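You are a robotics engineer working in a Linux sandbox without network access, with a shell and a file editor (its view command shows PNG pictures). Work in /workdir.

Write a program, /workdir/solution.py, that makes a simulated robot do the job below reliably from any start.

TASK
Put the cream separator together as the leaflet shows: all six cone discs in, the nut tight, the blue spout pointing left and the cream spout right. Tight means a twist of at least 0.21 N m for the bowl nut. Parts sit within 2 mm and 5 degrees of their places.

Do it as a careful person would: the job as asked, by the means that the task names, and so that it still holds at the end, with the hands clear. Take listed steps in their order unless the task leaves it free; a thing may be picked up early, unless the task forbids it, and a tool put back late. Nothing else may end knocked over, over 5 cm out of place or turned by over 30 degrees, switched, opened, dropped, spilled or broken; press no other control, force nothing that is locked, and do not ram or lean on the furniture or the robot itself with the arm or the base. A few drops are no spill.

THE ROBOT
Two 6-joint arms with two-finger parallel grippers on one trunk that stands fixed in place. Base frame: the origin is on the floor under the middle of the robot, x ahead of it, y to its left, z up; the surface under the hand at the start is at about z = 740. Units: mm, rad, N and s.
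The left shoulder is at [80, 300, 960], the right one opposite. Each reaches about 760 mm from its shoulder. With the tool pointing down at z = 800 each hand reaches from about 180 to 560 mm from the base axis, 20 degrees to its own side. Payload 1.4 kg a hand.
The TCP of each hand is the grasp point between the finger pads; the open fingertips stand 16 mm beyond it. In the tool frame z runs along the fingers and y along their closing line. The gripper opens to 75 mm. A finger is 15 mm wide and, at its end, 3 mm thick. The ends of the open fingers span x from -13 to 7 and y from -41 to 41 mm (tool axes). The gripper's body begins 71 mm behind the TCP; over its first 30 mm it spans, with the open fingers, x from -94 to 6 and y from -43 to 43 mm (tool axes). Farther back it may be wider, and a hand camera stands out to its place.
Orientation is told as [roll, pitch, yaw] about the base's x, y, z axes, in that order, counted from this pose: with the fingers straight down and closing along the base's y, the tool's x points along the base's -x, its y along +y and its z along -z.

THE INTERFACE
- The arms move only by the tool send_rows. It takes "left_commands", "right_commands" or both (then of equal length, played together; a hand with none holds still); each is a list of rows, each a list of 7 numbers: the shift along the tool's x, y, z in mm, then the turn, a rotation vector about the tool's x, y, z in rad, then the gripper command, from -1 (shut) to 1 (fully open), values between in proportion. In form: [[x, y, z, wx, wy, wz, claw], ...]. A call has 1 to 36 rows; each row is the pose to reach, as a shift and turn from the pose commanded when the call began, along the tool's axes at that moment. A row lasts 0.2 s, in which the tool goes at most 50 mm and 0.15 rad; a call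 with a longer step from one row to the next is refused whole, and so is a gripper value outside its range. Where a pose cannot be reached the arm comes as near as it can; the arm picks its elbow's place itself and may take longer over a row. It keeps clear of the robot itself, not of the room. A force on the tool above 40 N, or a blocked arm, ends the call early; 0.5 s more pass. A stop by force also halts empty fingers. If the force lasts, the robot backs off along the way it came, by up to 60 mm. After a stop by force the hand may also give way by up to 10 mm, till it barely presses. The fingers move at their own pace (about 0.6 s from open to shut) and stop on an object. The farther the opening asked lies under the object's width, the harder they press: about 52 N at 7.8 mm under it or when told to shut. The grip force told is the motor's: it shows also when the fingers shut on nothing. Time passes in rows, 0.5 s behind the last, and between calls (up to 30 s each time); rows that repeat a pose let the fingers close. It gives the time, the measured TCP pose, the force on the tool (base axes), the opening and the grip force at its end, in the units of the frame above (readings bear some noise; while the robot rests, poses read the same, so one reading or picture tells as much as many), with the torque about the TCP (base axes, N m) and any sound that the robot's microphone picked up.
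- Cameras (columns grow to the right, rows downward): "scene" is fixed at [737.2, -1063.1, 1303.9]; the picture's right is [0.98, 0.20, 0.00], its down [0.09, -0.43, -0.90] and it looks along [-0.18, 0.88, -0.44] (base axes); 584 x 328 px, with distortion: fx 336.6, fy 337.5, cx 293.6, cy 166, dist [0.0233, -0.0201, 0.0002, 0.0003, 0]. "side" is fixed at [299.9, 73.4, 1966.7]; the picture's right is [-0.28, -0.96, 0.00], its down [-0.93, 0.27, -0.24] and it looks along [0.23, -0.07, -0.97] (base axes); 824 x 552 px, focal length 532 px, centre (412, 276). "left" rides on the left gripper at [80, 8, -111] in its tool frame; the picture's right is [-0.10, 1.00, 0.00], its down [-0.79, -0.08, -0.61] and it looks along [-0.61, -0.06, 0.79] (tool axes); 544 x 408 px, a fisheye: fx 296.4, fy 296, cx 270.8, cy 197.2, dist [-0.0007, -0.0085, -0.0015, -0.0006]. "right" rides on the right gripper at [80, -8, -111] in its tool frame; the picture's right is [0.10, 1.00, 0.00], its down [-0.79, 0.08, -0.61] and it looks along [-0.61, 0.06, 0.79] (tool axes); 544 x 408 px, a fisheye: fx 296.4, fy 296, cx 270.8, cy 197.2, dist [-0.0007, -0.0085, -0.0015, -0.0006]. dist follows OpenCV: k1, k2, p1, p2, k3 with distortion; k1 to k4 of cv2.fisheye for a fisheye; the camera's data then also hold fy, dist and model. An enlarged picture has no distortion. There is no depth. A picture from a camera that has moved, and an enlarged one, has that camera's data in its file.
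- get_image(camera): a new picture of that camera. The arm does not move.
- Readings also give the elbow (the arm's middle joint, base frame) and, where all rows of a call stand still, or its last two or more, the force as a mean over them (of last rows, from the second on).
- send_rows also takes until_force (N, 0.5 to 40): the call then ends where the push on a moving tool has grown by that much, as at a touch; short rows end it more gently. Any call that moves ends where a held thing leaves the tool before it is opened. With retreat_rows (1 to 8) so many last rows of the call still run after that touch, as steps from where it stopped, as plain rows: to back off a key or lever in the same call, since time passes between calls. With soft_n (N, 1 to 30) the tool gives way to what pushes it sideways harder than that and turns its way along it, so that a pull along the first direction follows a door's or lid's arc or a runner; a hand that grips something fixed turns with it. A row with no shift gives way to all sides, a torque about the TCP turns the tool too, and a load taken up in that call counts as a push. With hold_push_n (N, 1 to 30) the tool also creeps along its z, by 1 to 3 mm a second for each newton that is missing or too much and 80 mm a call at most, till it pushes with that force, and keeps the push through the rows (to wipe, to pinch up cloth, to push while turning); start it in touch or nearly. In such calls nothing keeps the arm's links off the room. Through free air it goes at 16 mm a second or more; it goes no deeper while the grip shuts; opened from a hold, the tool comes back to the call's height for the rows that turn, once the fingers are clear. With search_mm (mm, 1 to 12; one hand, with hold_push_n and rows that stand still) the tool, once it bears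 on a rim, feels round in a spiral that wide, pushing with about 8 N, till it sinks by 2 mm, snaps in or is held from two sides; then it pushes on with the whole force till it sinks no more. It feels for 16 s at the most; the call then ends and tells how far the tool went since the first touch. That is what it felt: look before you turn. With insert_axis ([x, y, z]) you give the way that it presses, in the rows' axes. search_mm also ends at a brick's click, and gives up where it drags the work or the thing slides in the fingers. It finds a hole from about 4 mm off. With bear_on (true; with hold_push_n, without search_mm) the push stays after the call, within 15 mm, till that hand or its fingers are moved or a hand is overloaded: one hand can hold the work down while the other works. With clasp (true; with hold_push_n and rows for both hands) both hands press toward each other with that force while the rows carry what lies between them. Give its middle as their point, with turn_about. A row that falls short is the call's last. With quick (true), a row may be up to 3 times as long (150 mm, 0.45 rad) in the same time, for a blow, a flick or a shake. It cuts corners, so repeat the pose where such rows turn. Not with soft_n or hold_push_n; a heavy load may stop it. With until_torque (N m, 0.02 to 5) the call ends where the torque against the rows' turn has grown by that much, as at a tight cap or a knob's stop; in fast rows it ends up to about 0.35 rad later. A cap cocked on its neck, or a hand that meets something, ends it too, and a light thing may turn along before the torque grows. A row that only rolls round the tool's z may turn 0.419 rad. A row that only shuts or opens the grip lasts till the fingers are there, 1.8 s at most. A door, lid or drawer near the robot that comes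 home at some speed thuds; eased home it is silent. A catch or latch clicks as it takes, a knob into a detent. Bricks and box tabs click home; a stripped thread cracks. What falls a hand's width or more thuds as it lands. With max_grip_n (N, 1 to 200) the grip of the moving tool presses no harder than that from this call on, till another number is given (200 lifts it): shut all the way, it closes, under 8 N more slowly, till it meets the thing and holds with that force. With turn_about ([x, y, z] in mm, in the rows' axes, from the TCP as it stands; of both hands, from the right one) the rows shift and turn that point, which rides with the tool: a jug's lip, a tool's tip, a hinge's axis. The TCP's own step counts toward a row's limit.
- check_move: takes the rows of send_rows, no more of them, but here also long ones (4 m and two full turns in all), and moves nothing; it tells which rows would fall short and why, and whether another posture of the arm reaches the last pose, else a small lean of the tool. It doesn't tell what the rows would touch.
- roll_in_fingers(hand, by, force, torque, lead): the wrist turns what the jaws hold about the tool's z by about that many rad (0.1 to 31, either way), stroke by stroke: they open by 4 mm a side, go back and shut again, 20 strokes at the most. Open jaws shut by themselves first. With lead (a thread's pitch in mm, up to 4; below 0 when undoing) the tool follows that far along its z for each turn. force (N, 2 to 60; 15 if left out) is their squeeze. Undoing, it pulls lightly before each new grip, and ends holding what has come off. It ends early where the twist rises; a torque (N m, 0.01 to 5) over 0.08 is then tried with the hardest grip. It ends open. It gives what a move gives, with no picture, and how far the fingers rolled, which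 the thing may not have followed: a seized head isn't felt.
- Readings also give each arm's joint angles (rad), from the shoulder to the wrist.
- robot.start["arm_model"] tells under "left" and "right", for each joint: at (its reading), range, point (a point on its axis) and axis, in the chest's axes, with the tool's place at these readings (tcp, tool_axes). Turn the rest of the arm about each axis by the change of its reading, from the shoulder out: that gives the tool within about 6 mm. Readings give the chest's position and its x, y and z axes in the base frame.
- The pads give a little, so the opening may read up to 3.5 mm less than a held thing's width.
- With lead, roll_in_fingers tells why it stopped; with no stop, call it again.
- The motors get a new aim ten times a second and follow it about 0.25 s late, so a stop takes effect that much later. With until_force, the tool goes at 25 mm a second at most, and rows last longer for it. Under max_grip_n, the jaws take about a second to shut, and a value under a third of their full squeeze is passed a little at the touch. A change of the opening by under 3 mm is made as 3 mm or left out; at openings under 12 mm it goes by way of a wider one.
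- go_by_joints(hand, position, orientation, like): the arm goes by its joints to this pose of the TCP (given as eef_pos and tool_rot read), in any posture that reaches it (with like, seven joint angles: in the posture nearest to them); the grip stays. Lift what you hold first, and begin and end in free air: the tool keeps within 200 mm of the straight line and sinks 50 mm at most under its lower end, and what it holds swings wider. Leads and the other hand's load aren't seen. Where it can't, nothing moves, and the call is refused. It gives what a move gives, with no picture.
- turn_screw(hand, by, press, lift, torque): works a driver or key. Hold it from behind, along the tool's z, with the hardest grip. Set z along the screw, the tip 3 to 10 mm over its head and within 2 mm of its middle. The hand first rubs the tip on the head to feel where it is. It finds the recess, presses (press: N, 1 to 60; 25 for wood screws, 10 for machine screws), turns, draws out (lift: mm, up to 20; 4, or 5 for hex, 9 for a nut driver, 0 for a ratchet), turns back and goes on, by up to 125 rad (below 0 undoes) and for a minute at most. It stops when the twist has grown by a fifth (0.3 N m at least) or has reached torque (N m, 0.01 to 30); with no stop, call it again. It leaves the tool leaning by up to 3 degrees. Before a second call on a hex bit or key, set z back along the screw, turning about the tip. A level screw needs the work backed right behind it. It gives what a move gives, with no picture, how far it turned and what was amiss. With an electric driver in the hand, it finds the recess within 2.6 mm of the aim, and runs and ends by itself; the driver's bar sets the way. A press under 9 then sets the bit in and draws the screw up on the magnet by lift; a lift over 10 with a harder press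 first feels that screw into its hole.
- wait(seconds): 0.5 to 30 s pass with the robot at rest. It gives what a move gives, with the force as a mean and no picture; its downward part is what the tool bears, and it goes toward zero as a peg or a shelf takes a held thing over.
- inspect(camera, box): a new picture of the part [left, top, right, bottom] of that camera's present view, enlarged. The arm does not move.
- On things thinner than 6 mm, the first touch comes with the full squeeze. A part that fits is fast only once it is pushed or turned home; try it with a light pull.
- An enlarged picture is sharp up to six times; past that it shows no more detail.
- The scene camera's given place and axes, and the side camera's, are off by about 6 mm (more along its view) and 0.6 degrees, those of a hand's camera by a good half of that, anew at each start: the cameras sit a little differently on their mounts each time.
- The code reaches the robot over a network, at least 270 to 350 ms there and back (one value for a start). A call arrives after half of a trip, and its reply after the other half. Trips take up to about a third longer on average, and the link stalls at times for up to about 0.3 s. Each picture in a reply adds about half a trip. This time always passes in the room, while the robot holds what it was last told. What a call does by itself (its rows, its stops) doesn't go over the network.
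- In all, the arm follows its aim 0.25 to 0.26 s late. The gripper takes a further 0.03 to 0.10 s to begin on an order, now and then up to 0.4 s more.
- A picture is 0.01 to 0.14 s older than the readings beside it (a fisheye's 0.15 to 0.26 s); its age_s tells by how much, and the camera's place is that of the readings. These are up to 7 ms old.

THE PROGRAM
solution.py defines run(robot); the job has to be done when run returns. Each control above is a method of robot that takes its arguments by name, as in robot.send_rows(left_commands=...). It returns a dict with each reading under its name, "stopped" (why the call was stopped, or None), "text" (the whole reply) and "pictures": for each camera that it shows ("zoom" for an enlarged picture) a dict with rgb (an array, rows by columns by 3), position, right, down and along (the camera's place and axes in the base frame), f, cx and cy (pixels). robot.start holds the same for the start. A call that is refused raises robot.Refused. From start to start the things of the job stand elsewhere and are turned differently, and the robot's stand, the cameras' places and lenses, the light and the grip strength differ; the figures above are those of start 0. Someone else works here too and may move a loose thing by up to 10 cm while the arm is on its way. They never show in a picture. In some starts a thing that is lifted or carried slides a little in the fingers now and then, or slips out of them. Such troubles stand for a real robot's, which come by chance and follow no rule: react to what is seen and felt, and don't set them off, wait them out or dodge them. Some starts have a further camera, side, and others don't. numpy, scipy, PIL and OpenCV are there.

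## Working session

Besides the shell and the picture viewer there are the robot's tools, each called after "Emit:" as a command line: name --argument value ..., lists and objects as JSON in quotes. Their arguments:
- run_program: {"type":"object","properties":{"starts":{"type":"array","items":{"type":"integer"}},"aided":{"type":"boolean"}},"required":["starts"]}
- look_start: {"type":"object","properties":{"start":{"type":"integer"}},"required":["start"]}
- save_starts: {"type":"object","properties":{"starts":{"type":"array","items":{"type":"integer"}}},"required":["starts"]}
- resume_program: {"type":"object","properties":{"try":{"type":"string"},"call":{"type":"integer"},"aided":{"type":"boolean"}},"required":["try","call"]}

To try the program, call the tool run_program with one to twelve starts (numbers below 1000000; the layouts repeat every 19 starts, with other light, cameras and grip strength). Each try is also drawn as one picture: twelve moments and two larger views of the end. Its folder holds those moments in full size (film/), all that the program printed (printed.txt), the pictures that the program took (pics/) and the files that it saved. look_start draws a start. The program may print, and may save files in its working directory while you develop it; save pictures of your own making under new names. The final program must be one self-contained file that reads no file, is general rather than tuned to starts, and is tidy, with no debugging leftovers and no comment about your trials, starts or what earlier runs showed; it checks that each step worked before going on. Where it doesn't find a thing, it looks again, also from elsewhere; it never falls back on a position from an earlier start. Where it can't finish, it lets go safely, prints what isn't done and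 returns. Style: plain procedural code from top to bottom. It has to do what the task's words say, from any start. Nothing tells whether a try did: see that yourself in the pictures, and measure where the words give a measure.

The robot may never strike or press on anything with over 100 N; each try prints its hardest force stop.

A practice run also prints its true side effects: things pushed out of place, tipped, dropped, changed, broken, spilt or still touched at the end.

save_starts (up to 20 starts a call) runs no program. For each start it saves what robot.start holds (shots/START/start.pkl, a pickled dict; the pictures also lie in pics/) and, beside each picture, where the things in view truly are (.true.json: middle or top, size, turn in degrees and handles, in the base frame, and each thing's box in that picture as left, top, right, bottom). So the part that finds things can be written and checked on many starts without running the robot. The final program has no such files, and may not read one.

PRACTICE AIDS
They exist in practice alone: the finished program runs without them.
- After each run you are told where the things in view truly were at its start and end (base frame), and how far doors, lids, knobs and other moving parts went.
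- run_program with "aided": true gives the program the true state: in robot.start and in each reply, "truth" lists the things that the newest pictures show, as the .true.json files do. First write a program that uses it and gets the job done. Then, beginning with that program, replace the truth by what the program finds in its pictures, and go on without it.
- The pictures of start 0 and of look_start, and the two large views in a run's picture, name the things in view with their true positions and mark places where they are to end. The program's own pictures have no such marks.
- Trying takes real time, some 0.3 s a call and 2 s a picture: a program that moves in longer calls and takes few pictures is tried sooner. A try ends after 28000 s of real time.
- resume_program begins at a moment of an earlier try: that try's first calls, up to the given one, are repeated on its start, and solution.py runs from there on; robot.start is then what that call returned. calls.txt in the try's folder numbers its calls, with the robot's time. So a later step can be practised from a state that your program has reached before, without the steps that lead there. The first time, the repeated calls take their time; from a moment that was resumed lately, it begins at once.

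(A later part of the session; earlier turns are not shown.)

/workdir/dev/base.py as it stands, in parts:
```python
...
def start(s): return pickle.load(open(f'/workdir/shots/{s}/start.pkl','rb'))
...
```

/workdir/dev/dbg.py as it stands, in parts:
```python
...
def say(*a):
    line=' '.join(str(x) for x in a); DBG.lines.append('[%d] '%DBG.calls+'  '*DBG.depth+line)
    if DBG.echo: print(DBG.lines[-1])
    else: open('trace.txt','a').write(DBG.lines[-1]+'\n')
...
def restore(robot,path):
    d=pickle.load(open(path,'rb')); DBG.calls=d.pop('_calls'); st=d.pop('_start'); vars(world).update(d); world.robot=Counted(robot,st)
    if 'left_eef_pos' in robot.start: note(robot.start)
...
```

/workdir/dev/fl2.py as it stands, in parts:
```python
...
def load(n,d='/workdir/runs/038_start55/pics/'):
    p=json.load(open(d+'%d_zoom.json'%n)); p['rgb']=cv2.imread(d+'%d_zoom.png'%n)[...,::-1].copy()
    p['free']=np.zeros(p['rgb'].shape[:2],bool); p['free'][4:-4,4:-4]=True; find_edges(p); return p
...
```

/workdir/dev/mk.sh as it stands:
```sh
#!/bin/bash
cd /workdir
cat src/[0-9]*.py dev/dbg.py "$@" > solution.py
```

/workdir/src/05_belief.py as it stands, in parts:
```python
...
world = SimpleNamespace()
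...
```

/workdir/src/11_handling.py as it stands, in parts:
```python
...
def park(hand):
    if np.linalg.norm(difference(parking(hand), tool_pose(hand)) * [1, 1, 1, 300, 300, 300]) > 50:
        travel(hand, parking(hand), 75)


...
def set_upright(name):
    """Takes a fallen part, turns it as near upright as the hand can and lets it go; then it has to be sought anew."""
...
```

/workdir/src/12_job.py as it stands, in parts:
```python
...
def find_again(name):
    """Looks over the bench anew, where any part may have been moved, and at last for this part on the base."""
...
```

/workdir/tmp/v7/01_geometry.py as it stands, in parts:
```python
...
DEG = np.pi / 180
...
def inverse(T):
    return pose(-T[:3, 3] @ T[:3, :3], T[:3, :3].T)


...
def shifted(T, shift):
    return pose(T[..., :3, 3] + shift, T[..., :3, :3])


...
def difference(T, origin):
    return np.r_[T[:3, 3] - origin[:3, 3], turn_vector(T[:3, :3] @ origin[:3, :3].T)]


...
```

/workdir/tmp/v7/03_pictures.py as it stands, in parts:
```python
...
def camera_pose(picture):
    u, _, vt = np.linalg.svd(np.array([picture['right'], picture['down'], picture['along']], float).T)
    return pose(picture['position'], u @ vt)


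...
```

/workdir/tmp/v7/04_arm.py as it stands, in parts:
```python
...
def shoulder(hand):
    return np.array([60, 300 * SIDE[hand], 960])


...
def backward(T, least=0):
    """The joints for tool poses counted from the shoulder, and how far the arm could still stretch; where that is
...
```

```bash
cd /workdir && awk -F'[][]' '$2>=52' runs/058_start10/trace.txt | cut -c1-230 | head -70; sed -n 45,104p src/06_seeing.py; sed -n 160,196p src/06_seeing.py
```

```text
[52]       wait
[52]       > find_fallen (..,..,..,..) disc 1
[52]       FALLEN disc 1 [454.8 284.7 763.5] lean 24 az 44
[52]       > find_missing (..,..,..,..)
[52]     < find_again True
[52]   < find_again True
[52]   > set_upright disc 1
[52]     RIGHTING left cost 5.2 pick [  1.9  47.   88.5  44.3   1.6 -37.8] end [-54.1  64.3  61.3  48.3 -25.4  98.1] [460.  -40.  763.2] lean 45
[55]     see#4 l w disc 1 fit 0.82 OK at [454.7 282.8 764.8] axis [16.7 16.3] inno [-1.8 -0.3 -1.9]
[56]     see#5 l z disc 1 fit 0.90 OK at [454.7 283.2 765. ] axis [16.5 16. ] inno [ 0.4  0.4 -0.3]
[58]     see#6 l z disc 1 fit 0.91 OK at [454.8 283.1 764.9] axis [16.4 15.9] inno [-0.   0.4 -0.4]
[60]     gripped l tcp [453.8 281.6 768.9] open 59.1 F [-0.2  0.8 -0.7]
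[71]   > find_again disc 1
[71]     > find_again disc 1
[91]       > find_fallen (..,..,..,..) disc 1
[91]       FALLEN disc 1 [485.7  20.3 755. ] lean 32 az -105
[91]       > find_missing (..,..,..,..)
[91]     < find_again True
[91]   < find_again True
[91]   > set_upright disc 1
[91]     RIGHTING left cost 5.4 pick [ -27.7   58.3   69.6   45.8    6.5 -104.2] end [-59.9  69.2  61.3  37.8 -40.  104.5] [460. -80. 756.] lean 0
[95]     see#7 l w disc 1 fit 0.86 OK at [485.5  19.9 757.1] axis [ -7.5 -28.8] inno [-0.   0.7 -2.4]
[96]     see#8 l z disc 1 fit 0.88 OK at [485.3  20.2 757.4] axis [ -7.3 -28.8] inno [ 0.2  0.6 -0.5]
[101]     see#9 l z disc 1 fit 0.82 OK at [485.2  20.  757.6] axis [ -7.3 -28.8] inno [ 0.4  0.2 -0.9]
[106]     gripped l tcp [502.   76.8 773.7] open 69.6 F [-2.5  1.5 -0.3]
[109]   > find_again disc 1
[109]     > find_again disc 1
[128]       > find_fallen (..,..,..,..) disc 1
[128]       FALLEN disc 1 [481.5   1.7 739.2] lean 0 az 39
[128]       > find_missing (..,..,..,..)
[128]     < find_again True
[128]   < find_again True
[128]   PLAN disc 1 left tilt 48 head 30 cost 1.9 spot None slack 73
[128] < make_ready {hand=left grip=<[-6. -3. 15.] y-150> cost=1.9 spot=None}
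[129] TRUE ready True disc 1 ['[482.0, 2.0, 749.0] tilt 0']
[129] PLAN necked disc left tilt 55 head -10 cost 1.0 spot None slack 219
[129] > take left necked disc <[-3.  1. 34.] y170>
[132]   see#10 l w necked disc fit 0.80 OK at [549.9 197.4 760.7] axis [-0.2 -0.2] inno [-0.4  0.7  2.5]
[134]   see#11 l z necked disc fit 0.91 OK at [549.5 197.7 761.2] axis [-0.7 -0.1] inno [ 0.2  0.6 -0. ]
[141]   gripped l tcp [539.8 262.  801.5] open 0.0 F [-0.9  0.4 -0.2]
[141]   LETGO necked disc [-94.7 147.8  20.6] axis [-0.4  0. ]
[143] < take False
[143] PLAN hood left tilt 60 head -30 cost 0.8 spot None slack 236
[143] > take left hood <[-3.  2. 66.] y150>
[145]   see#12 l w hood fit 0.82 OK at [503.5  75.3 740.7] axis [-0.1 -0.2] inno [0.2 1.4 1.4]
[147]   see#13 l z hood fit 0.83 OK at [503.7  75.5 740.8] axis [-0.7 -0. ] inno [0.4 0.3 0.1]
[154]   gripped l tcp [508.3 137.2 815.1] open 0.0 F [-0.2  1.2  0.2]
[154]   LETGO hood [-140.6   25.5    0.5] axis [-0.5  0.1]
[156] < take False
    margin = 2 * int(2.5 + picture['f'] / 200) + 1
    picture['free'] = cv2.erode(free, np.ones((margin, margin), np.uint8)) > 0
    find_edges(picture)
    return picture


def robust_step(slopes, offsets, weights, half, stiffness, strayed):
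    """The change that best explains the edges' offsets, stray ones aside, and the information in them."""
    step = np.zeros(len(stiffness))
    for _ in range(4):
        trust = weights / (1 + ((offsets - slopes @ step) / (half / 5)) ** 2) / 0.35 ** 2
        information = (slopes * trust[:, None]).T @ slopes
        step = np.linalg.solve(information + stiffness, slopes.T @ (trust * offsets) - stiffness @ strayed)
    return step, information


def refine(picture, T, expected, prior, edges_at):
    """Slides a pose onto the nearest edges: the pose, the information in them, and the share of them that fit."""
    stiffness = np.linalg.inv(prior)
    for half in (5, 4, 3, 3):
        pixels, normals, weights, moves = drawn(picture, T, edges_at(T, 3.5))
        if len(pixels) < 12:
            return T, np.zeros((6, 6)), 0.0
        offsets, clear = edge_offsets(picture, pixels, normals, half)
        across, trust = np.einsum('ni,nik->nk', normals, moves), weights * clear * min(1, 40 / weights.sum())
        step, information = robust_step(across, offsets, trust, half, stiffness, difference(T, expected))
        T = nudged(T, step)
    fitting = np.minimum(1, 1.5 * clear) * np.exp(-0.5 * ((offsets - across @ step) / 0.9) ** 2)
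    return T, information, fitting @ weights / (weights.sum() + 3)


def match(picture, expected, prior, edges_at):
    """The pose near the expected one (both in the camera's frame) that fits the picture best."""
    root = np.linalg.cholesky(prior)
    pixels, normals, weights, moves = drawn(picture, expected, edges_at(expected, 7))
    if len(pixels) < 10:
        return expected, np.zeros((6, 6)), 0.0
    results = []
    for change in search(picture, pixels, normals, weights, moves @ root):
        results.append(refine(picture, nudged(expected, root @ change), expected, prior, edges_at))
    return max(results, key=lambda r: r[2] - 0.004 * np.sum(np.linalg.solve(root, difference(r[0], expected)) ** 2))


def seen_pose(picture, name):
    """A part's believed pose in the frame of a picture's camera."""
    return inverse(eye_pose(picture)) @ part_pose(name, picture['stance'])


def blockers_of(name, picture):
    """The solids of other parts that may stand between the camera and this one, in the camera's frame."""
    sight, found = carry_points(seen_pose(picture, name), [0, 0, HEIGHT[world.parts[name].kind] / 2]), []
    for other, part in world.parts.items():
        T = seen_pose(picture, other)
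        along = np.clip(T[:3, 3] @ sight / (sight @ sight), 0, 1)
        size = RADIUS[world.parts[name].kind] + RADIUS[part.kind] + HEIGHT[part.kind] + 75 * (other in POINTING)
        if other != name and np.linalg.norm(T[:3, 3] - along * sight) < size + 20:
            found += solids(part.kind, T)
    return found




def observe_solid(picture, name, shape, need):
    """The share of a solid's outline that shows near its believed place; if that is enough, learns from it."""
    hand, then, blockers = picture['hand'], picture['stance'], blockers_of(name, picture)
    expected, shared, prior = linearise(lambda: seen_pose(picture, name),
                                        slots_of(name, then) | slots_of(hand, then) | {world.arms[hand].lens})

    def edges_at(T, pixels):
        return part_edges(kind_of(name), shape, T, pixels * np.linalg.norm(T[:3, 3]) / picture['f'], blockers)

    size = np.median(np.r_[np.hypot(*edges_at(expected, 7)[0][:, :2].T), RADIUS[shape]])
    depth = np.r_[expected[:3, 3], 0, 0, 0] * max(0.007, 0.25 / size)
    prior = prior + np.diag(np.square([0.1] * 3 + [0.25 * DEG] * 3)) + np.outer(depth, depth)
    T, information, fit = match(picture, expected, prior, edges_at)
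    if fit >= need:
        learn(shared, prior, difference(T, expected), information)
    return fit


def observe(picture, name, need=0.5):
    """Looks for a part's body, and then, by its colour first, for a spout's tube; gives the body's fit.
    The tube is sought far from its believed place only if it plainly isn't there."""
    if 'free' not in picture:
        mask_hand(picture)
    fit = observe_solid(picture, name, kind_of(name), need)
    if fit >= need and name in POINTING and tells_turn(seen_pose(picture, name)):
        votes = tube_votes(picture, name)
        votes *= (votes[0] < -0.2) | (np.abs(TUBE_TURNS) < 11 * DEG)
        stands_out = votes.max() > 0.4
        if stands_out and votes[0] < 0.5 * votes.max():
            turn_spout(name, votes)
        if (stands_out or world.parts[name].on) and observe_solid(picture, name, 'tube', 0.48) >= 0.48:
            world.tube_seen.add(name)
    return fit
```

```bash
cd /workdir && sed -n 88,112p runs/058_start10/calls.txt | cut -c1-260; ls runs/058_start10 | head -20; sed -n 1,28p src/06_seeing.py
```

```text
88 304.9 s get_image
89 310.4 s send_rows
90 316.1 s send_rows
91 316.6 s get_image
92 344.7 s send_rows
93 352.1 s send_rows
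94 354.7 s send_rows
95 355.2 s get_image
96 356.0 s inspect
97 361.3 s send_rows
98 366.0 s send_rows
99 370.6 s send_rows
100 375.4 s send_rows
101 375.7 s inspect
102 381.5 s send_rows
103 386.2 s send_rows
104 390.9 s send_rows
105 395.6 s send_rows
106 398.1 s send_rows
107 399.8 s send_rows
108 403.6 s send_rows
109 406.5 s send_rows
110 413.3 s send_rows
111 413.7 s get_image
112 419.2 s send_rows
calls.txt
film
film.png
pics
printed.txt
solution.py
trace.txt
world_032.pkl
# ---------------------------------------------------------------- seeing

# A spout's tube against its body, in brightness, redness and blueness, and by how much that varies.
TUBE_COLOUR = {'milk spout': ((0.3, -0.06, 0.06), (0.3, 0.1, 0.12)),
               'cream spout': ((0.48, -0.03, 0.05), (0.2, 0.05, 0.08))}
TUBE_TURNS = wrap(np.arange(180) * 2 * DEG)


def take_picture(hand, box=None):
    """A picture from the hand, taken again if the arm had not yet come to rest."""
    arm = world.arms[hand]
    if arm.moved:
        arm.plays, arm.moved = arm.plays[-1:] + arm.plays[:-1], False
        reset_slot(arm.plays[0], spread_of(1.2, 1, 0.17, 0.17))
    for _ in range(3):
        if box is None:
            picture = world.robot.get_image(camera=hand)['pictures'][hand]
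        else:
            picture = world.robot.inspect(camera=hand, box=[int(v) for v in box])['pictures']['zoom']
        place = (arm.read @ arm.mount)[:3, 3]
        if np.linalg.norm(place - arm.bias - picture['position']) < 1:
            break
        note(world.robot.wait(seconds=0.5))
        if np.linalg.norm((arm.read @ arm.mount)[:3, 3] - place) < 0.3:
            break
    return dict(picture, hand=hand, stance=stance(), opening=arm.opening)
```

```bash
cd /workdir && ls runs/058_start10/pics | grep json | tail -32 | head -16 | tr '\n' ' '; cat > /tmp/q.py <<'EOF'
import glob,json,pickle
exec(''.join(open(f).read() for f in sorted(glob.glob('/workdir/src/[0-9]*.py'))))
np.set_printoptions(suppress=True,precision=1,linewidth=190)
w=pickle.load(open('/workdir/runs/058_start10/world_032.pkl','rb')); 
for f in sorted(glob.glob('/workdir/runs/058_start10/pics/*.json')):
    if 'true' in f: continue
    p=json.load(open(f)); 
    h='left' if p['position'][1]>-50 else 'right'
    try: T=camera_pose(p)@inverse(w['arms'][h].mount)
    except Exception as e: print(f,e); continue
    print(f[-16:],T[:3,3],backward(shifted(T,-shoulder(h)))[0]/DEG)
EOF
python /tmp/q.py | tail -28
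```

```text
055_right.json 058_right.json 060_right.json 064_left.json 068_right.json 074_left.json 075_zoom.json 078_zoom.json 098_left.json 100_left.json 103_left.json 106_right.json 109_right.json 111_right.json 115_left.json 118_right.json s/068_right.json [420.8 192.7 882.4] [-26.5  20.  105.6  48.6 -37.1 -93.6]
cs/074_left.json [457.5 282.8 809. ] [  2.   42.5  86.   50.6   1.6 -37.6]
cs/075_zoom.json [457.5 282.8 809. ] [  2.   42.5  86.   50.6   1.6 -37.6]
cs/078_zoom.json [453.3 281.2 793.1] [  1.8  43.5  88.3  47.6   1.6 -37.9]
cs/098_left.json [ 331.9  376.6 1036.2] [15.4  0.1 90.8 75.  -1.7 -4.6]
cs/100_left.json [ 335.3  272.4 1039.8] [-5.2 -6.6 96.9 70.4  6.7 22.9]
cs/103_left.json [ 345.   347.  1033.4] [ 13.  -20.2 114.3  48.9  10.3  15.8]
s/106_right.json [ 352.  -327.2 1027.4] [-5.2  5.2 87.4 76.7  1.9  6.6]
s/109_right.json [ 344.8 -229.9 1026.9] [ 13.3  -0.6  93.9  70.7  -6.9 -23.7]
s/111_right.json [ 363.9 -298.5 1015.3] [ -2.2 -14.6 113.2  47.4  -8.3 -14.7]
cs/115_left.json [412.5 100.2 898.9] [-30.2   7.4 123.2   8.   -2.   -1.7]
s/118_right.json [420.5 -45.7 880.6] [ 35.   18.5 111.8  12.2  -1.5  -3.7]
cs/123_left.json [498.6  73.4 812.7] [ -20.    48.4   76.6   48.3    7.1 -103.4]
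cs/124_zoom.json [498.6  73.4 812.7] [ -20.    48.4   76.6   48.3    7.1 -103.4]
cs/130_zoom.json [497.5  71.3 801.1] [ -20.    49.2   78.3   45.5    7.9 -103.5]
cs/142_left.json [ 332.6  376.1 1036.9] [15.4  0.1 90.7 75.  -1.7 -5. ]
cs/144_left.json [ 336.3  272.7 1040. ] [-5.1 -6.6 96.9 70.1  6.9 23.4]
cs/146_left.json [ 344.7  347.4 1033.2] [ 13.1 -20.3 114.4  48.8  10.4  15.8]
s/150_right.json [ 352.4 -325.8 1026.5] [-5.1  5.1 87.7 76.3  1.8  7. ]
s/152_right.json [ 345.3 -230.  1026.9] [ 13.3  -0.4  93.7  70.8  -7.  -23.8]
s/154_right.json [ 364.  -298.5 1015.7] [ -2.3 -14.5 113.   47.6  -8.5 -14.5]
cs/158_left.json [412.1 100.3 900.1] [-30.    7.1 123.4   7.8  -1.7  -1.9]
s/161_right.json [419.4 -45.  879.8] [ 35.3  18.6 111.8  12.3  -1.2  -3.9]
s/162_scene.json [ 848.2 -785.2 1193.1] [-37.   83.9  13.8 192.6 -32.8  -5.8]
cs/165_left.json [535.7 257.9 887.2] [ -5.7  18.  125.1 -21.2  -2.1  -1.4]
cs/167_zoom.json [536.8 256.6 838.6] [ -6.   26.2 127.6 -31.9  -2.7  -1.6]
cs/180_left.json [502.6 131.8 902.1] [-20.   15.  130.  -28.5   2.7   1.5]
cs/182_zoom.json [503.4 130.9 853. ] [-20.2  24.1 132.8 -40.3   2.4   1.4]
```

View /workdir/runs/058_start10/film.png

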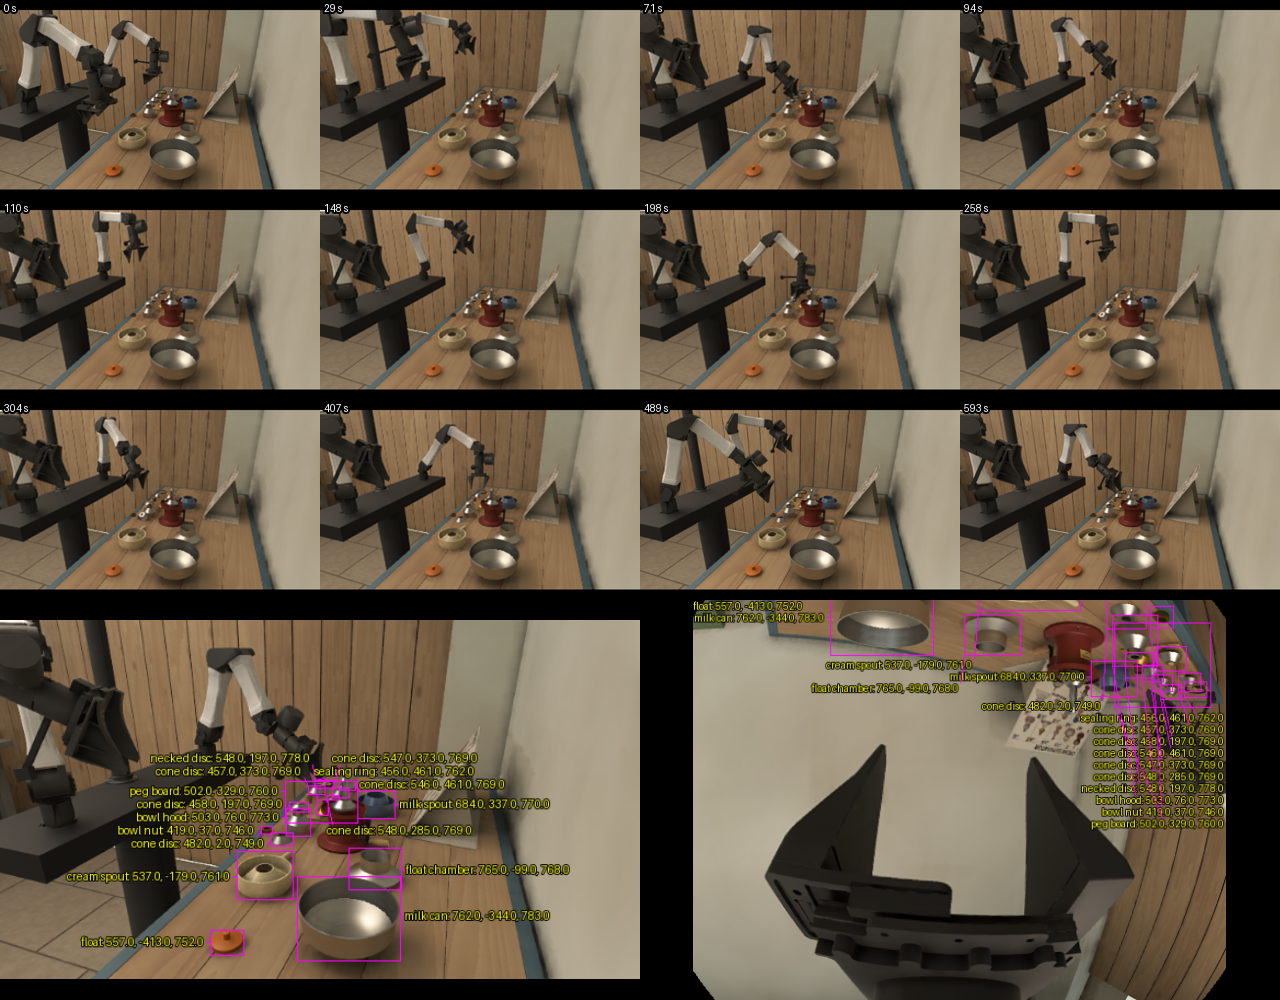

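```bash
cd /workdir && cat > dev/tip2.py <<'EOF'
import glob
_send3=send
def send(hand,aims,opening=None,**o):
    r=_send3(hand,aims,opening,**o); a=world.arms[hand]; d=difference(a.read,aims[-1])
    J=backward(shifted(np.array(aims),-shoulder(hand)))[0]/DEG
    say('sent',hand[0],len(aims),'off',d[:3],d[3:]/DEG,'J',J[-1],'lo',J.min(0),'hi',J.max(0))
    if np.linalg.norm(d[:3])>14: say('TEXT',r['text'][:700].replace('\n',' | ')); say(J[::2].round().astype(int).tolist())
    return r
def run(robot):
    restore(robot,'/workdir/runs/058_start10/world_032.pkl'); find_again('disc 1'); set_upright('disc 1'); park('left')
EOF
dev/mk.sh dev/full.py dev/tip.py dev/tip2.py
```

```text
(no output)
```

Emit:
resume_program --try "058_start10" --call 32 --aided true

```text
start 10: the program ran to its end; ended at 236 s after 35 calls; force stops 0; side effects: none; picture: runs/059_start10/film.png
truly, at the start (base frame, mm): sealing ring middle [456.0, 461.0, 762.0], turned -90.0 degrees; cone disc middle [457.0, 373.0, 769.0], turned -90.0 degrees; cone disc middle [458.0, 285.0, 769.0], turned -90.0 degrees; cone disc middle [458.0, 197.0, 769.0], turned -90.0 degrees; cone disc middle [546.0, 461.0, 769.0], turned -90.0 degrees; cone disc middle [547.0, 373.0, 769.0], turned -90.0 degrees; cone disc middle [548.0, 285.0, 769.0], turned -90.0 degrees; necked disc middle [548.0, 197.0, 778.0], turned -90.0 degrees; bowl hood middle [503.0, 70.0, 773.0], turned 68.0 degrees; milk spout middle [684.0, 337.0, 770.0], turned 96.0 degrees; cream spout middle [537.0, -179.0, 761.0], turned 88.0 degrees; float chamber middle [765.0, -99.0, 768.0], turned -141.0 degrees; float middle [557.0, -413.0, 752.0], turned -176.0 degrees; milk can middle [762.0, -344.0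, 783.0], turned 96.0 degrees; bowl nut middle [419.0, 37.0, 746.0], turned 126.0 degrees; peg board middle [502.0, 329.0, 760.0], turned -90.0 degrees
truly, at the end (base frame, mm): sealing ring middle [456.0, 461.0, 762.0], turned -90.0 degrees; cone disc middle [456.0, 373.0, 769.0], turned -90.0 degrees; cone disc middle [463.0, -39.0, 749.0], turned -60.0 degrees; cone disc middle [458.0, 197.0, 769.0], turned -90.0 degrees; cone disc middle [546.0, 461.0, 769.0], turned -90.0 degrees; cone disc middle [547.0, 373.0, 769.0], turned -90.0 degrees; cone disc middle [548.0, 285.0, 769.0], turned -90.0 degrees; necked disc middle [548.0, 197.0, 778.0], turned -90.0 degrees; bowl hood middle [503.0, 70.0, 773.0], turned 68.0 degrees; milk spout middle [684.0, 337.0, 770.0], turned 96.0 degrees; cream spout middle [537.0, -179.0, 761.0], turned 88.0 degrees; float chamber middle [765.0, -99.0, 768.0], turned -141.0 degrees; float middle [557.0, -413.0, 752.0], turned -176.0 degrees; milk can middle [762.0, -344.0, 783.0], turned 96.0 degrees; bowl nut middle [419.0, 37.0, 746.0], turned 126.0 degrees; peg board middle [502.0, 329.0, 760.0], turned -90.0 degrees
truly, parts that move: separator crank turns from 0 (shut) to 360 (open) degrees: -0 at the start, -0 to -0 on the way, -0 at the end
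```

```bash
cd /workdir && d=$(ls -dt runs/*start10* | head -1); echo $d; grep -v "see#" $d/trace.txt | cut -c1-900 | tail -32
```

```text
runs/059_start10
[33]     sent l 22 off [-0.1  0.9  0.6] [-0.  -0.2  0.1] J [ 5.3  3.  88.7 74.1 -3.5 -8.3] lo [  5.3 -18.5  88.7  38.9  -3.6  -8.3] hi [ 36.2   3.  114.9  74.1  45.6  40.9]
[35]     sent l 19 off [-0.1  1.1  0.4] [0.  0.  0.3] J [-14.7  -3.2  95.2  68.2   5.2  21.2] lo [-14.7  -3.5  89.   68.2  -3.3  -7.9] hi [ 5.3  2.5 95.3 73.7  5.3 21.2]
[37]     sent l 14 off [-0.1 -1.   0.8] [ 0.2  0.2 -0.5] J [  2.2 -17.8 114.1  45.8   7.1  12.7] lo [-14.3 -17.8  95.5  45.8   5.2  12.7] hi [  2.2  -3.7 114.1  68.    7.2  20.8]
[39]     sent l 13 off [-0.7 -0.9 -0.8] [ 0.   0.3 -0. ] J [ 36.5 -17.3 114.8  38.6  46.1  41.1] lo [  2.4 -21.5 114.1  38.4   7.5  13.3] hi [ 36.5 -17.3 116.8  45.8  46.1  41.1]
[40]     sent r 22 off [-1.   0.6 -0.2] [ 0.2 -0.4  0.1] J [-5.6  6.5 85.8 77.5  1.7  6.2] lo [-36.8 -12.8  85.8  46.9 -51.  -47.2] hi [ -5.5   6.5 109.1  77.5   1.7   6.2]
[42]     sent r 19 off [ 0.4 -1.6 -0.4] [-0.1  0.1 -0.6] J [ 13.4   0.   92.7  71.3  -7.  -24.1] lo [ -5.6  -0.1  86.3  71.3  -7.1 -24.1] hi [13.4  6.  92.8 77.2  1.3  5.7]
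[44]     sent r 14 off [ 0.5  0.7 -0.3] [-0.1  0.   0.2] J [ -2.4 -14.5 112.8  47.6  -8.6 -14.6] lo [ -2.4 -14.5  92.9  47.6  -8.8 -23.7] hi [ 12.9  -0.2 112.8  71.2  -6.9 -14.6]
[46]     sent r 14 off [-0.7  0.6 -0.7] [-0.   0.2  0. ] J [-36.  -10.8 110.3  45.6 -51.5 -49.8] lo [-36.  -17.3 110.3  43.  -51.5 -49.8] hi [ -2.6 -10.8 115.   47.4  -9.  -15.2]
[47]     sent l 16 off [-0.5  0.4  0.9] [ 0.1 -0.1 -0.1] J [ -3.8  -8.3 141.    6.6  -3.2  -1.6] lo [ -3.8 -22.3 115.4   6.6  -3.2  -1.6] hi [ 36.1  -8.3 141.1  38.2  45.4  40.5]
[49]     sent l 16 off [-0.2 -0.5 -1.2] [ 0.1 -0.   0. ] J [ 36.3 -17.7 114.8  38.8  46.   41. ] lo [ -3.3 -22.6 114.8   7.1  -2.8  -1.1] hi [ 36.3  -9.2 140.9  38.8  46.   41. ]
[50]     sent r 33 off [ 1.1 -0.7  2.5] [ 0.4 -0.2 -0.1] J [53.8 60.2 41.8 40.7 -1.4 -3.6] lo [-35.7 -20.   41.8  13.1 -51.2 -49.4] hi [ 53.9  60.2 127.7  45.2  -1.1  -3.5]
[51]     > find_fallen (..,..,..,..) disc 1
[51]     FALLEN disc 1 [454.3 284.8 764.1] lean 24 az 43
[51]     > find_missing (..,..,..,..)
[51]   < find_again True
[51] < find_again True
[51] > set_upright disc 1
[51]   RIGHTING left cost 5.2 pick [  5.8  65.3  60.8  70.8  12.3 -29.9] end [ -37.5   66.5   51.1   59.5   -0.9 -105.9] [460. -40. 756.] lean 0
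[52]   sent r 33 off [-0.3  0.9 -1. ] [0.  0.4 0. ] J [-35.8 -11.2 110.1  46.  -51.2 -49.9] lo [-35.8 -20.1  42.8  13.4 -51.3 -49.9] hi [ 53.7  59.2 127.3  46.   -1.1  -3.6]
[53]   sent l 32 off [0.3 1.9 1.9] [ 0.  -0.6 -0.1] J [  6.9  66.3  50.1  80.8  12.  -29. ] lo [  6.9 -17.9  50.1  37.4   8.8 -29.1] hi [ 36.2  66.3 115.3  80.8  45.7  40.7]
[56]   sent l 10 off [0.1 1.3 0.7] [ 0.1 -0.  -0.2] J [  6.5  65.3  55.1  76.7  12.5 -29.3] lo [  6.4  65.1  50.9  76.7  12.  -29.3] hi [  7.   65.7  55.1  80.1  12.6 -28.9]
[58]   sent l 11 off [-0.1  1.1  0.3] [ 0.4  0.4 -0.2] J [  5.8  64.8  61.2  70.8  12.9 -29.9] lo [  5.7  64.8  55.   70.8  12.4 -29.9] hi [  6.5  65.5  61.2  76.7  12.9 -29.2]
[59]   sent l 6 off [-0.4  0.2 -0.1] [ 0.2  0.1 -0.1] J [  5.8  64.8  61.2  70.8  12.9 -29.9] lo [  5.8  64.8  61.2  70.8  12.9 -29.9] hi [  5.8  64.8  61.2  70.8  12.9 -29.9]
[59]   gripped l tcp [454.7 282.6 772.4] open 59.1 F [ 2.3  0.3 -0.5]
[60]   sent l 13 off [-0.8  0.1 -2.6] [ 0.   0.5 -0.1] J [  5.8  61.   58.9  77.1  12.9 -30. ] lo [  5.8  60.8  58.8  71.2  12.9 -30. ] hi [  5.8  64.7  61.1  77.1  12.9 -30. ]
[61]   sent l 32 off [1.2 1.8 1.8] [-0.1 -0.2  0.1] J [ -37.5   61.6   50.5   65.3   -0.6 -106. ] lo [ -37.5   24.    50.5   63.1   -0.9 -106. ] hi [  8.   61.6  93.9  79.   13.  -27.8]
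[62]   sent l 5 off [1.8 0.9 2.2] [-0.1 -0.2  0. ] J [ -37.5   63.9   47.6   65.9   -0.6 -106. ] lo [ -37.5   63.5   47.6   65.8   -0.6 -106. ] hi [ -37.5   63.9   48.1   65.9   -0.6 -106. ]
[63]   sent l 14 off [0.5 1.3 2.1] [-0.1  0.1  0.1] J [ -37.6   66.2   52.3   58.7   -0.9 -106.1] lo [ -37.6   63.6   48.1   58.6   -1.  -106.1] hi [ -37.4   66.4   52.5   65.3   -0.6 -105.9]
[64]   sent l 3 off [0.8 1.3 1.9] [-0.1  0.1  0.1] J [ -37.6   66.2   52.3   58.7   -0.9 -106.1] lo [ -37.6   66.2   52.3   58.7   -0.9 -106.1] hi [ -37.6   66.2   52.3   58.7   -0.9 -106.1]
[65]   sent l 13 off [ 1.2 -0.8  2.2] [-0.1 -0.1  0.1] J [ -37.3   63.1   48.3   65.7   -0.8 -105.8] lo [ -37.4   62.8   48.2   59.    -0.8 -106. ] hi [ -37.2   65.6   52.4   65.7   -0.8 -105.8]
[66]   sent l 9 off [ 1.5 -1.1  3.5] [-0.3 -0.5  0.1] J [ -37.2   63.3   37.1   77.    -0.8 -105.8] lo [ -37.3   62.1   37.1   66.2   -0.8 -105.9] hi [ -37.1   63.3   47.7   77.    -0.8 -105.7]
[67] sent l 34 off [ 0.2 -0.1 -0.8] [-0.2  0.2  0.3] J [ 36.1 -17.8 115.4  38.5  45.8  41. ] lo [ -37.3  -23.1   37.8   26.2  -14.8 -105.8] hi [ 36.1  62.5 124.8  76.2  45.8  41. ]
```

```bash
cd /workdir && sed -n 58,72p runs/058_start10/calls.txt; cat > dev/tx.py <<'EOF'
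def run(robot):
    print(robot.start['text'][:900])
EOF
cp dev/tx.py solution.py
```

```text
58 198.7 s inspect
59 202.4 s send_rows
60 205.7 s send_rows
61 209.1 s send_rows
62 218.3 s send_rows
63 220.8 s send_rows
64 223.1 s send_rows
65 224.2 s send_rows
66 231.5 s send_rows
67 238.8 s send_rows
68 242.5 s send_rows
69 244.2 s send_rows
70 247.9 s send_rows
71 250.7 s send_rows
72 258.0 s send_rows
```

Emit:
resume_program --try "058_start10" --call 63

```text
start 10: the program ran to its end; ended at 221 s after 0 calls; force stops 0; side effects: sep disc1 is still touched; picture: runs/060_start10/film.png
truly, at the start (base frame, mm): sealing ring middle [456.0, 461.0, 762.0], turned -90.0 degrees; cone disc middle [457.0, 373.0, 769.0], turned -90.0 degrees; cone disc middle [458.0, 285.0, 769.0], turned -90.0 degrees; cone disc middle [458.0, 197.0, 769.0], turned -90.0 degrees; cone disc middle [546.0, 461.0, 769.0], turned -90.0 degrees; cone disc middle [547.0, 373.0, 769.0], turned -90.0 degrees; cone disc middle [548.0, 285.0, 769.0], turned -90.0 degrees; necked disc middle [548.0, 197.0, 778.0], turned -90.0 degrees; bowl hood middle [503.0, 70.0, 773.0], turned 68.0 degrees; milk spout middle [684.0, 337.0, 770.0], turned 96.0 degrees; cream spout middle [537.0, -179.0, 761.0], turned 88.0 degrees; float chamber middle [765.0, -99.0, 768.0], turned -141.0 degrees; float middle [557.0, -413.0, 752.0], turned -176.0 degrees; milk can middle [762.0, -344.0, 783.0], turned 96.0 degrees; bowl nut middle [419.0, 37.0, 746.0], turned 126.0 degrees; peg board middle [502.0, 329.0, 760.0], turned -90.0 degrees
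truly, at the end (base frame, mm): sealing ring middle [456.0, 461.0, 762.0], turned -90.0 degrees; cone disc middle [457.0, 373.0, 769.0], turned -90.0 degrees; cone disc middle [200.0, 335.0, 840.0], turned -163.0 degrees; cone disc middle [458.0, 197.0, 769.0], turned -90.0 degrees; cone disc middle [546.0, 461.0, 769.0], turned -90.0 degrees; cone disc middle [547.0, 373.0, 769.0], turned -90.0 degrees; cone disc middle [548.0, 285.0, 769.0], turned -90.0 degrees; necked disc middle [548.0, 197.0, 778.0], turned -90.0 degrees; bowl hood middle [503.0, 70.0, 773.0], turned 68.0 degrees; milk spout middle [684.0, 337.0, 770.0], turned 96.0 degrees; cream spout middle [537.0, -179.0, 761.0], turned 88.0 degrees; float chamber middle [765.0, -99.0, 768.0], turned -141.0 degrees; float middle [557.0, -413.0, 752.0], turned -176.0 degrees; milk can middle [762.0, -344.0, 783.0], turned 96.0 degrees; bowl nut middle [419.0, 37.0, 746.0], turned 126.0 degrees; peg board middle [502.0, 329.0, 760.0], turned -90.0 degrees
clock: 220.8
left_eef_pos: [196.2, 339.9, 837.9]
left_tool_rot: [0.157, 0.098, -0.623]
left_ft_force: [2.0, 2.1, 1.6]
left_ft_torque: [-0.03, 0.04, -0.04]
left_grip_width: 59.1
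left_gripper_force: 11.1
left_joint angles: [0.096, -0.204, 0.0, 2.641, 0.71, 1.756, -0.534]
left_elbow: [27.0, 302.9, 1219.0]
left hand out of reach, approached as far as the arm can: row 8 (row 8: the arm would meet the robot's body; short by 17.0 mm and 0.105 rad)
right_eef_pos: [378.3, -395.9, 1056.1]
right_tool_rot: [-0.056, -1.032, 0.578]
right_ft_force: [0.3, 0.0, 0.3]
right_ft_torque: [-0.04, 0.01, 0.0]
right_grip_width: 75.0
right_gripper_force: 0.1
right_joint angles: [-0.627, -0.195, 0.0, 1.923, 0.801, 0.677, -0.873]
right_elbow: [34.9, -281.9, 1219.0]
left joints allow a turn about the tool's z of: [0.0, -0.175]
chest position: [-0.1, 0.0, 960.1]
chest axes: [[1.0, 0.0, 0.0], [0.0, 1.0, 0.0], [0.0, 0.0
```

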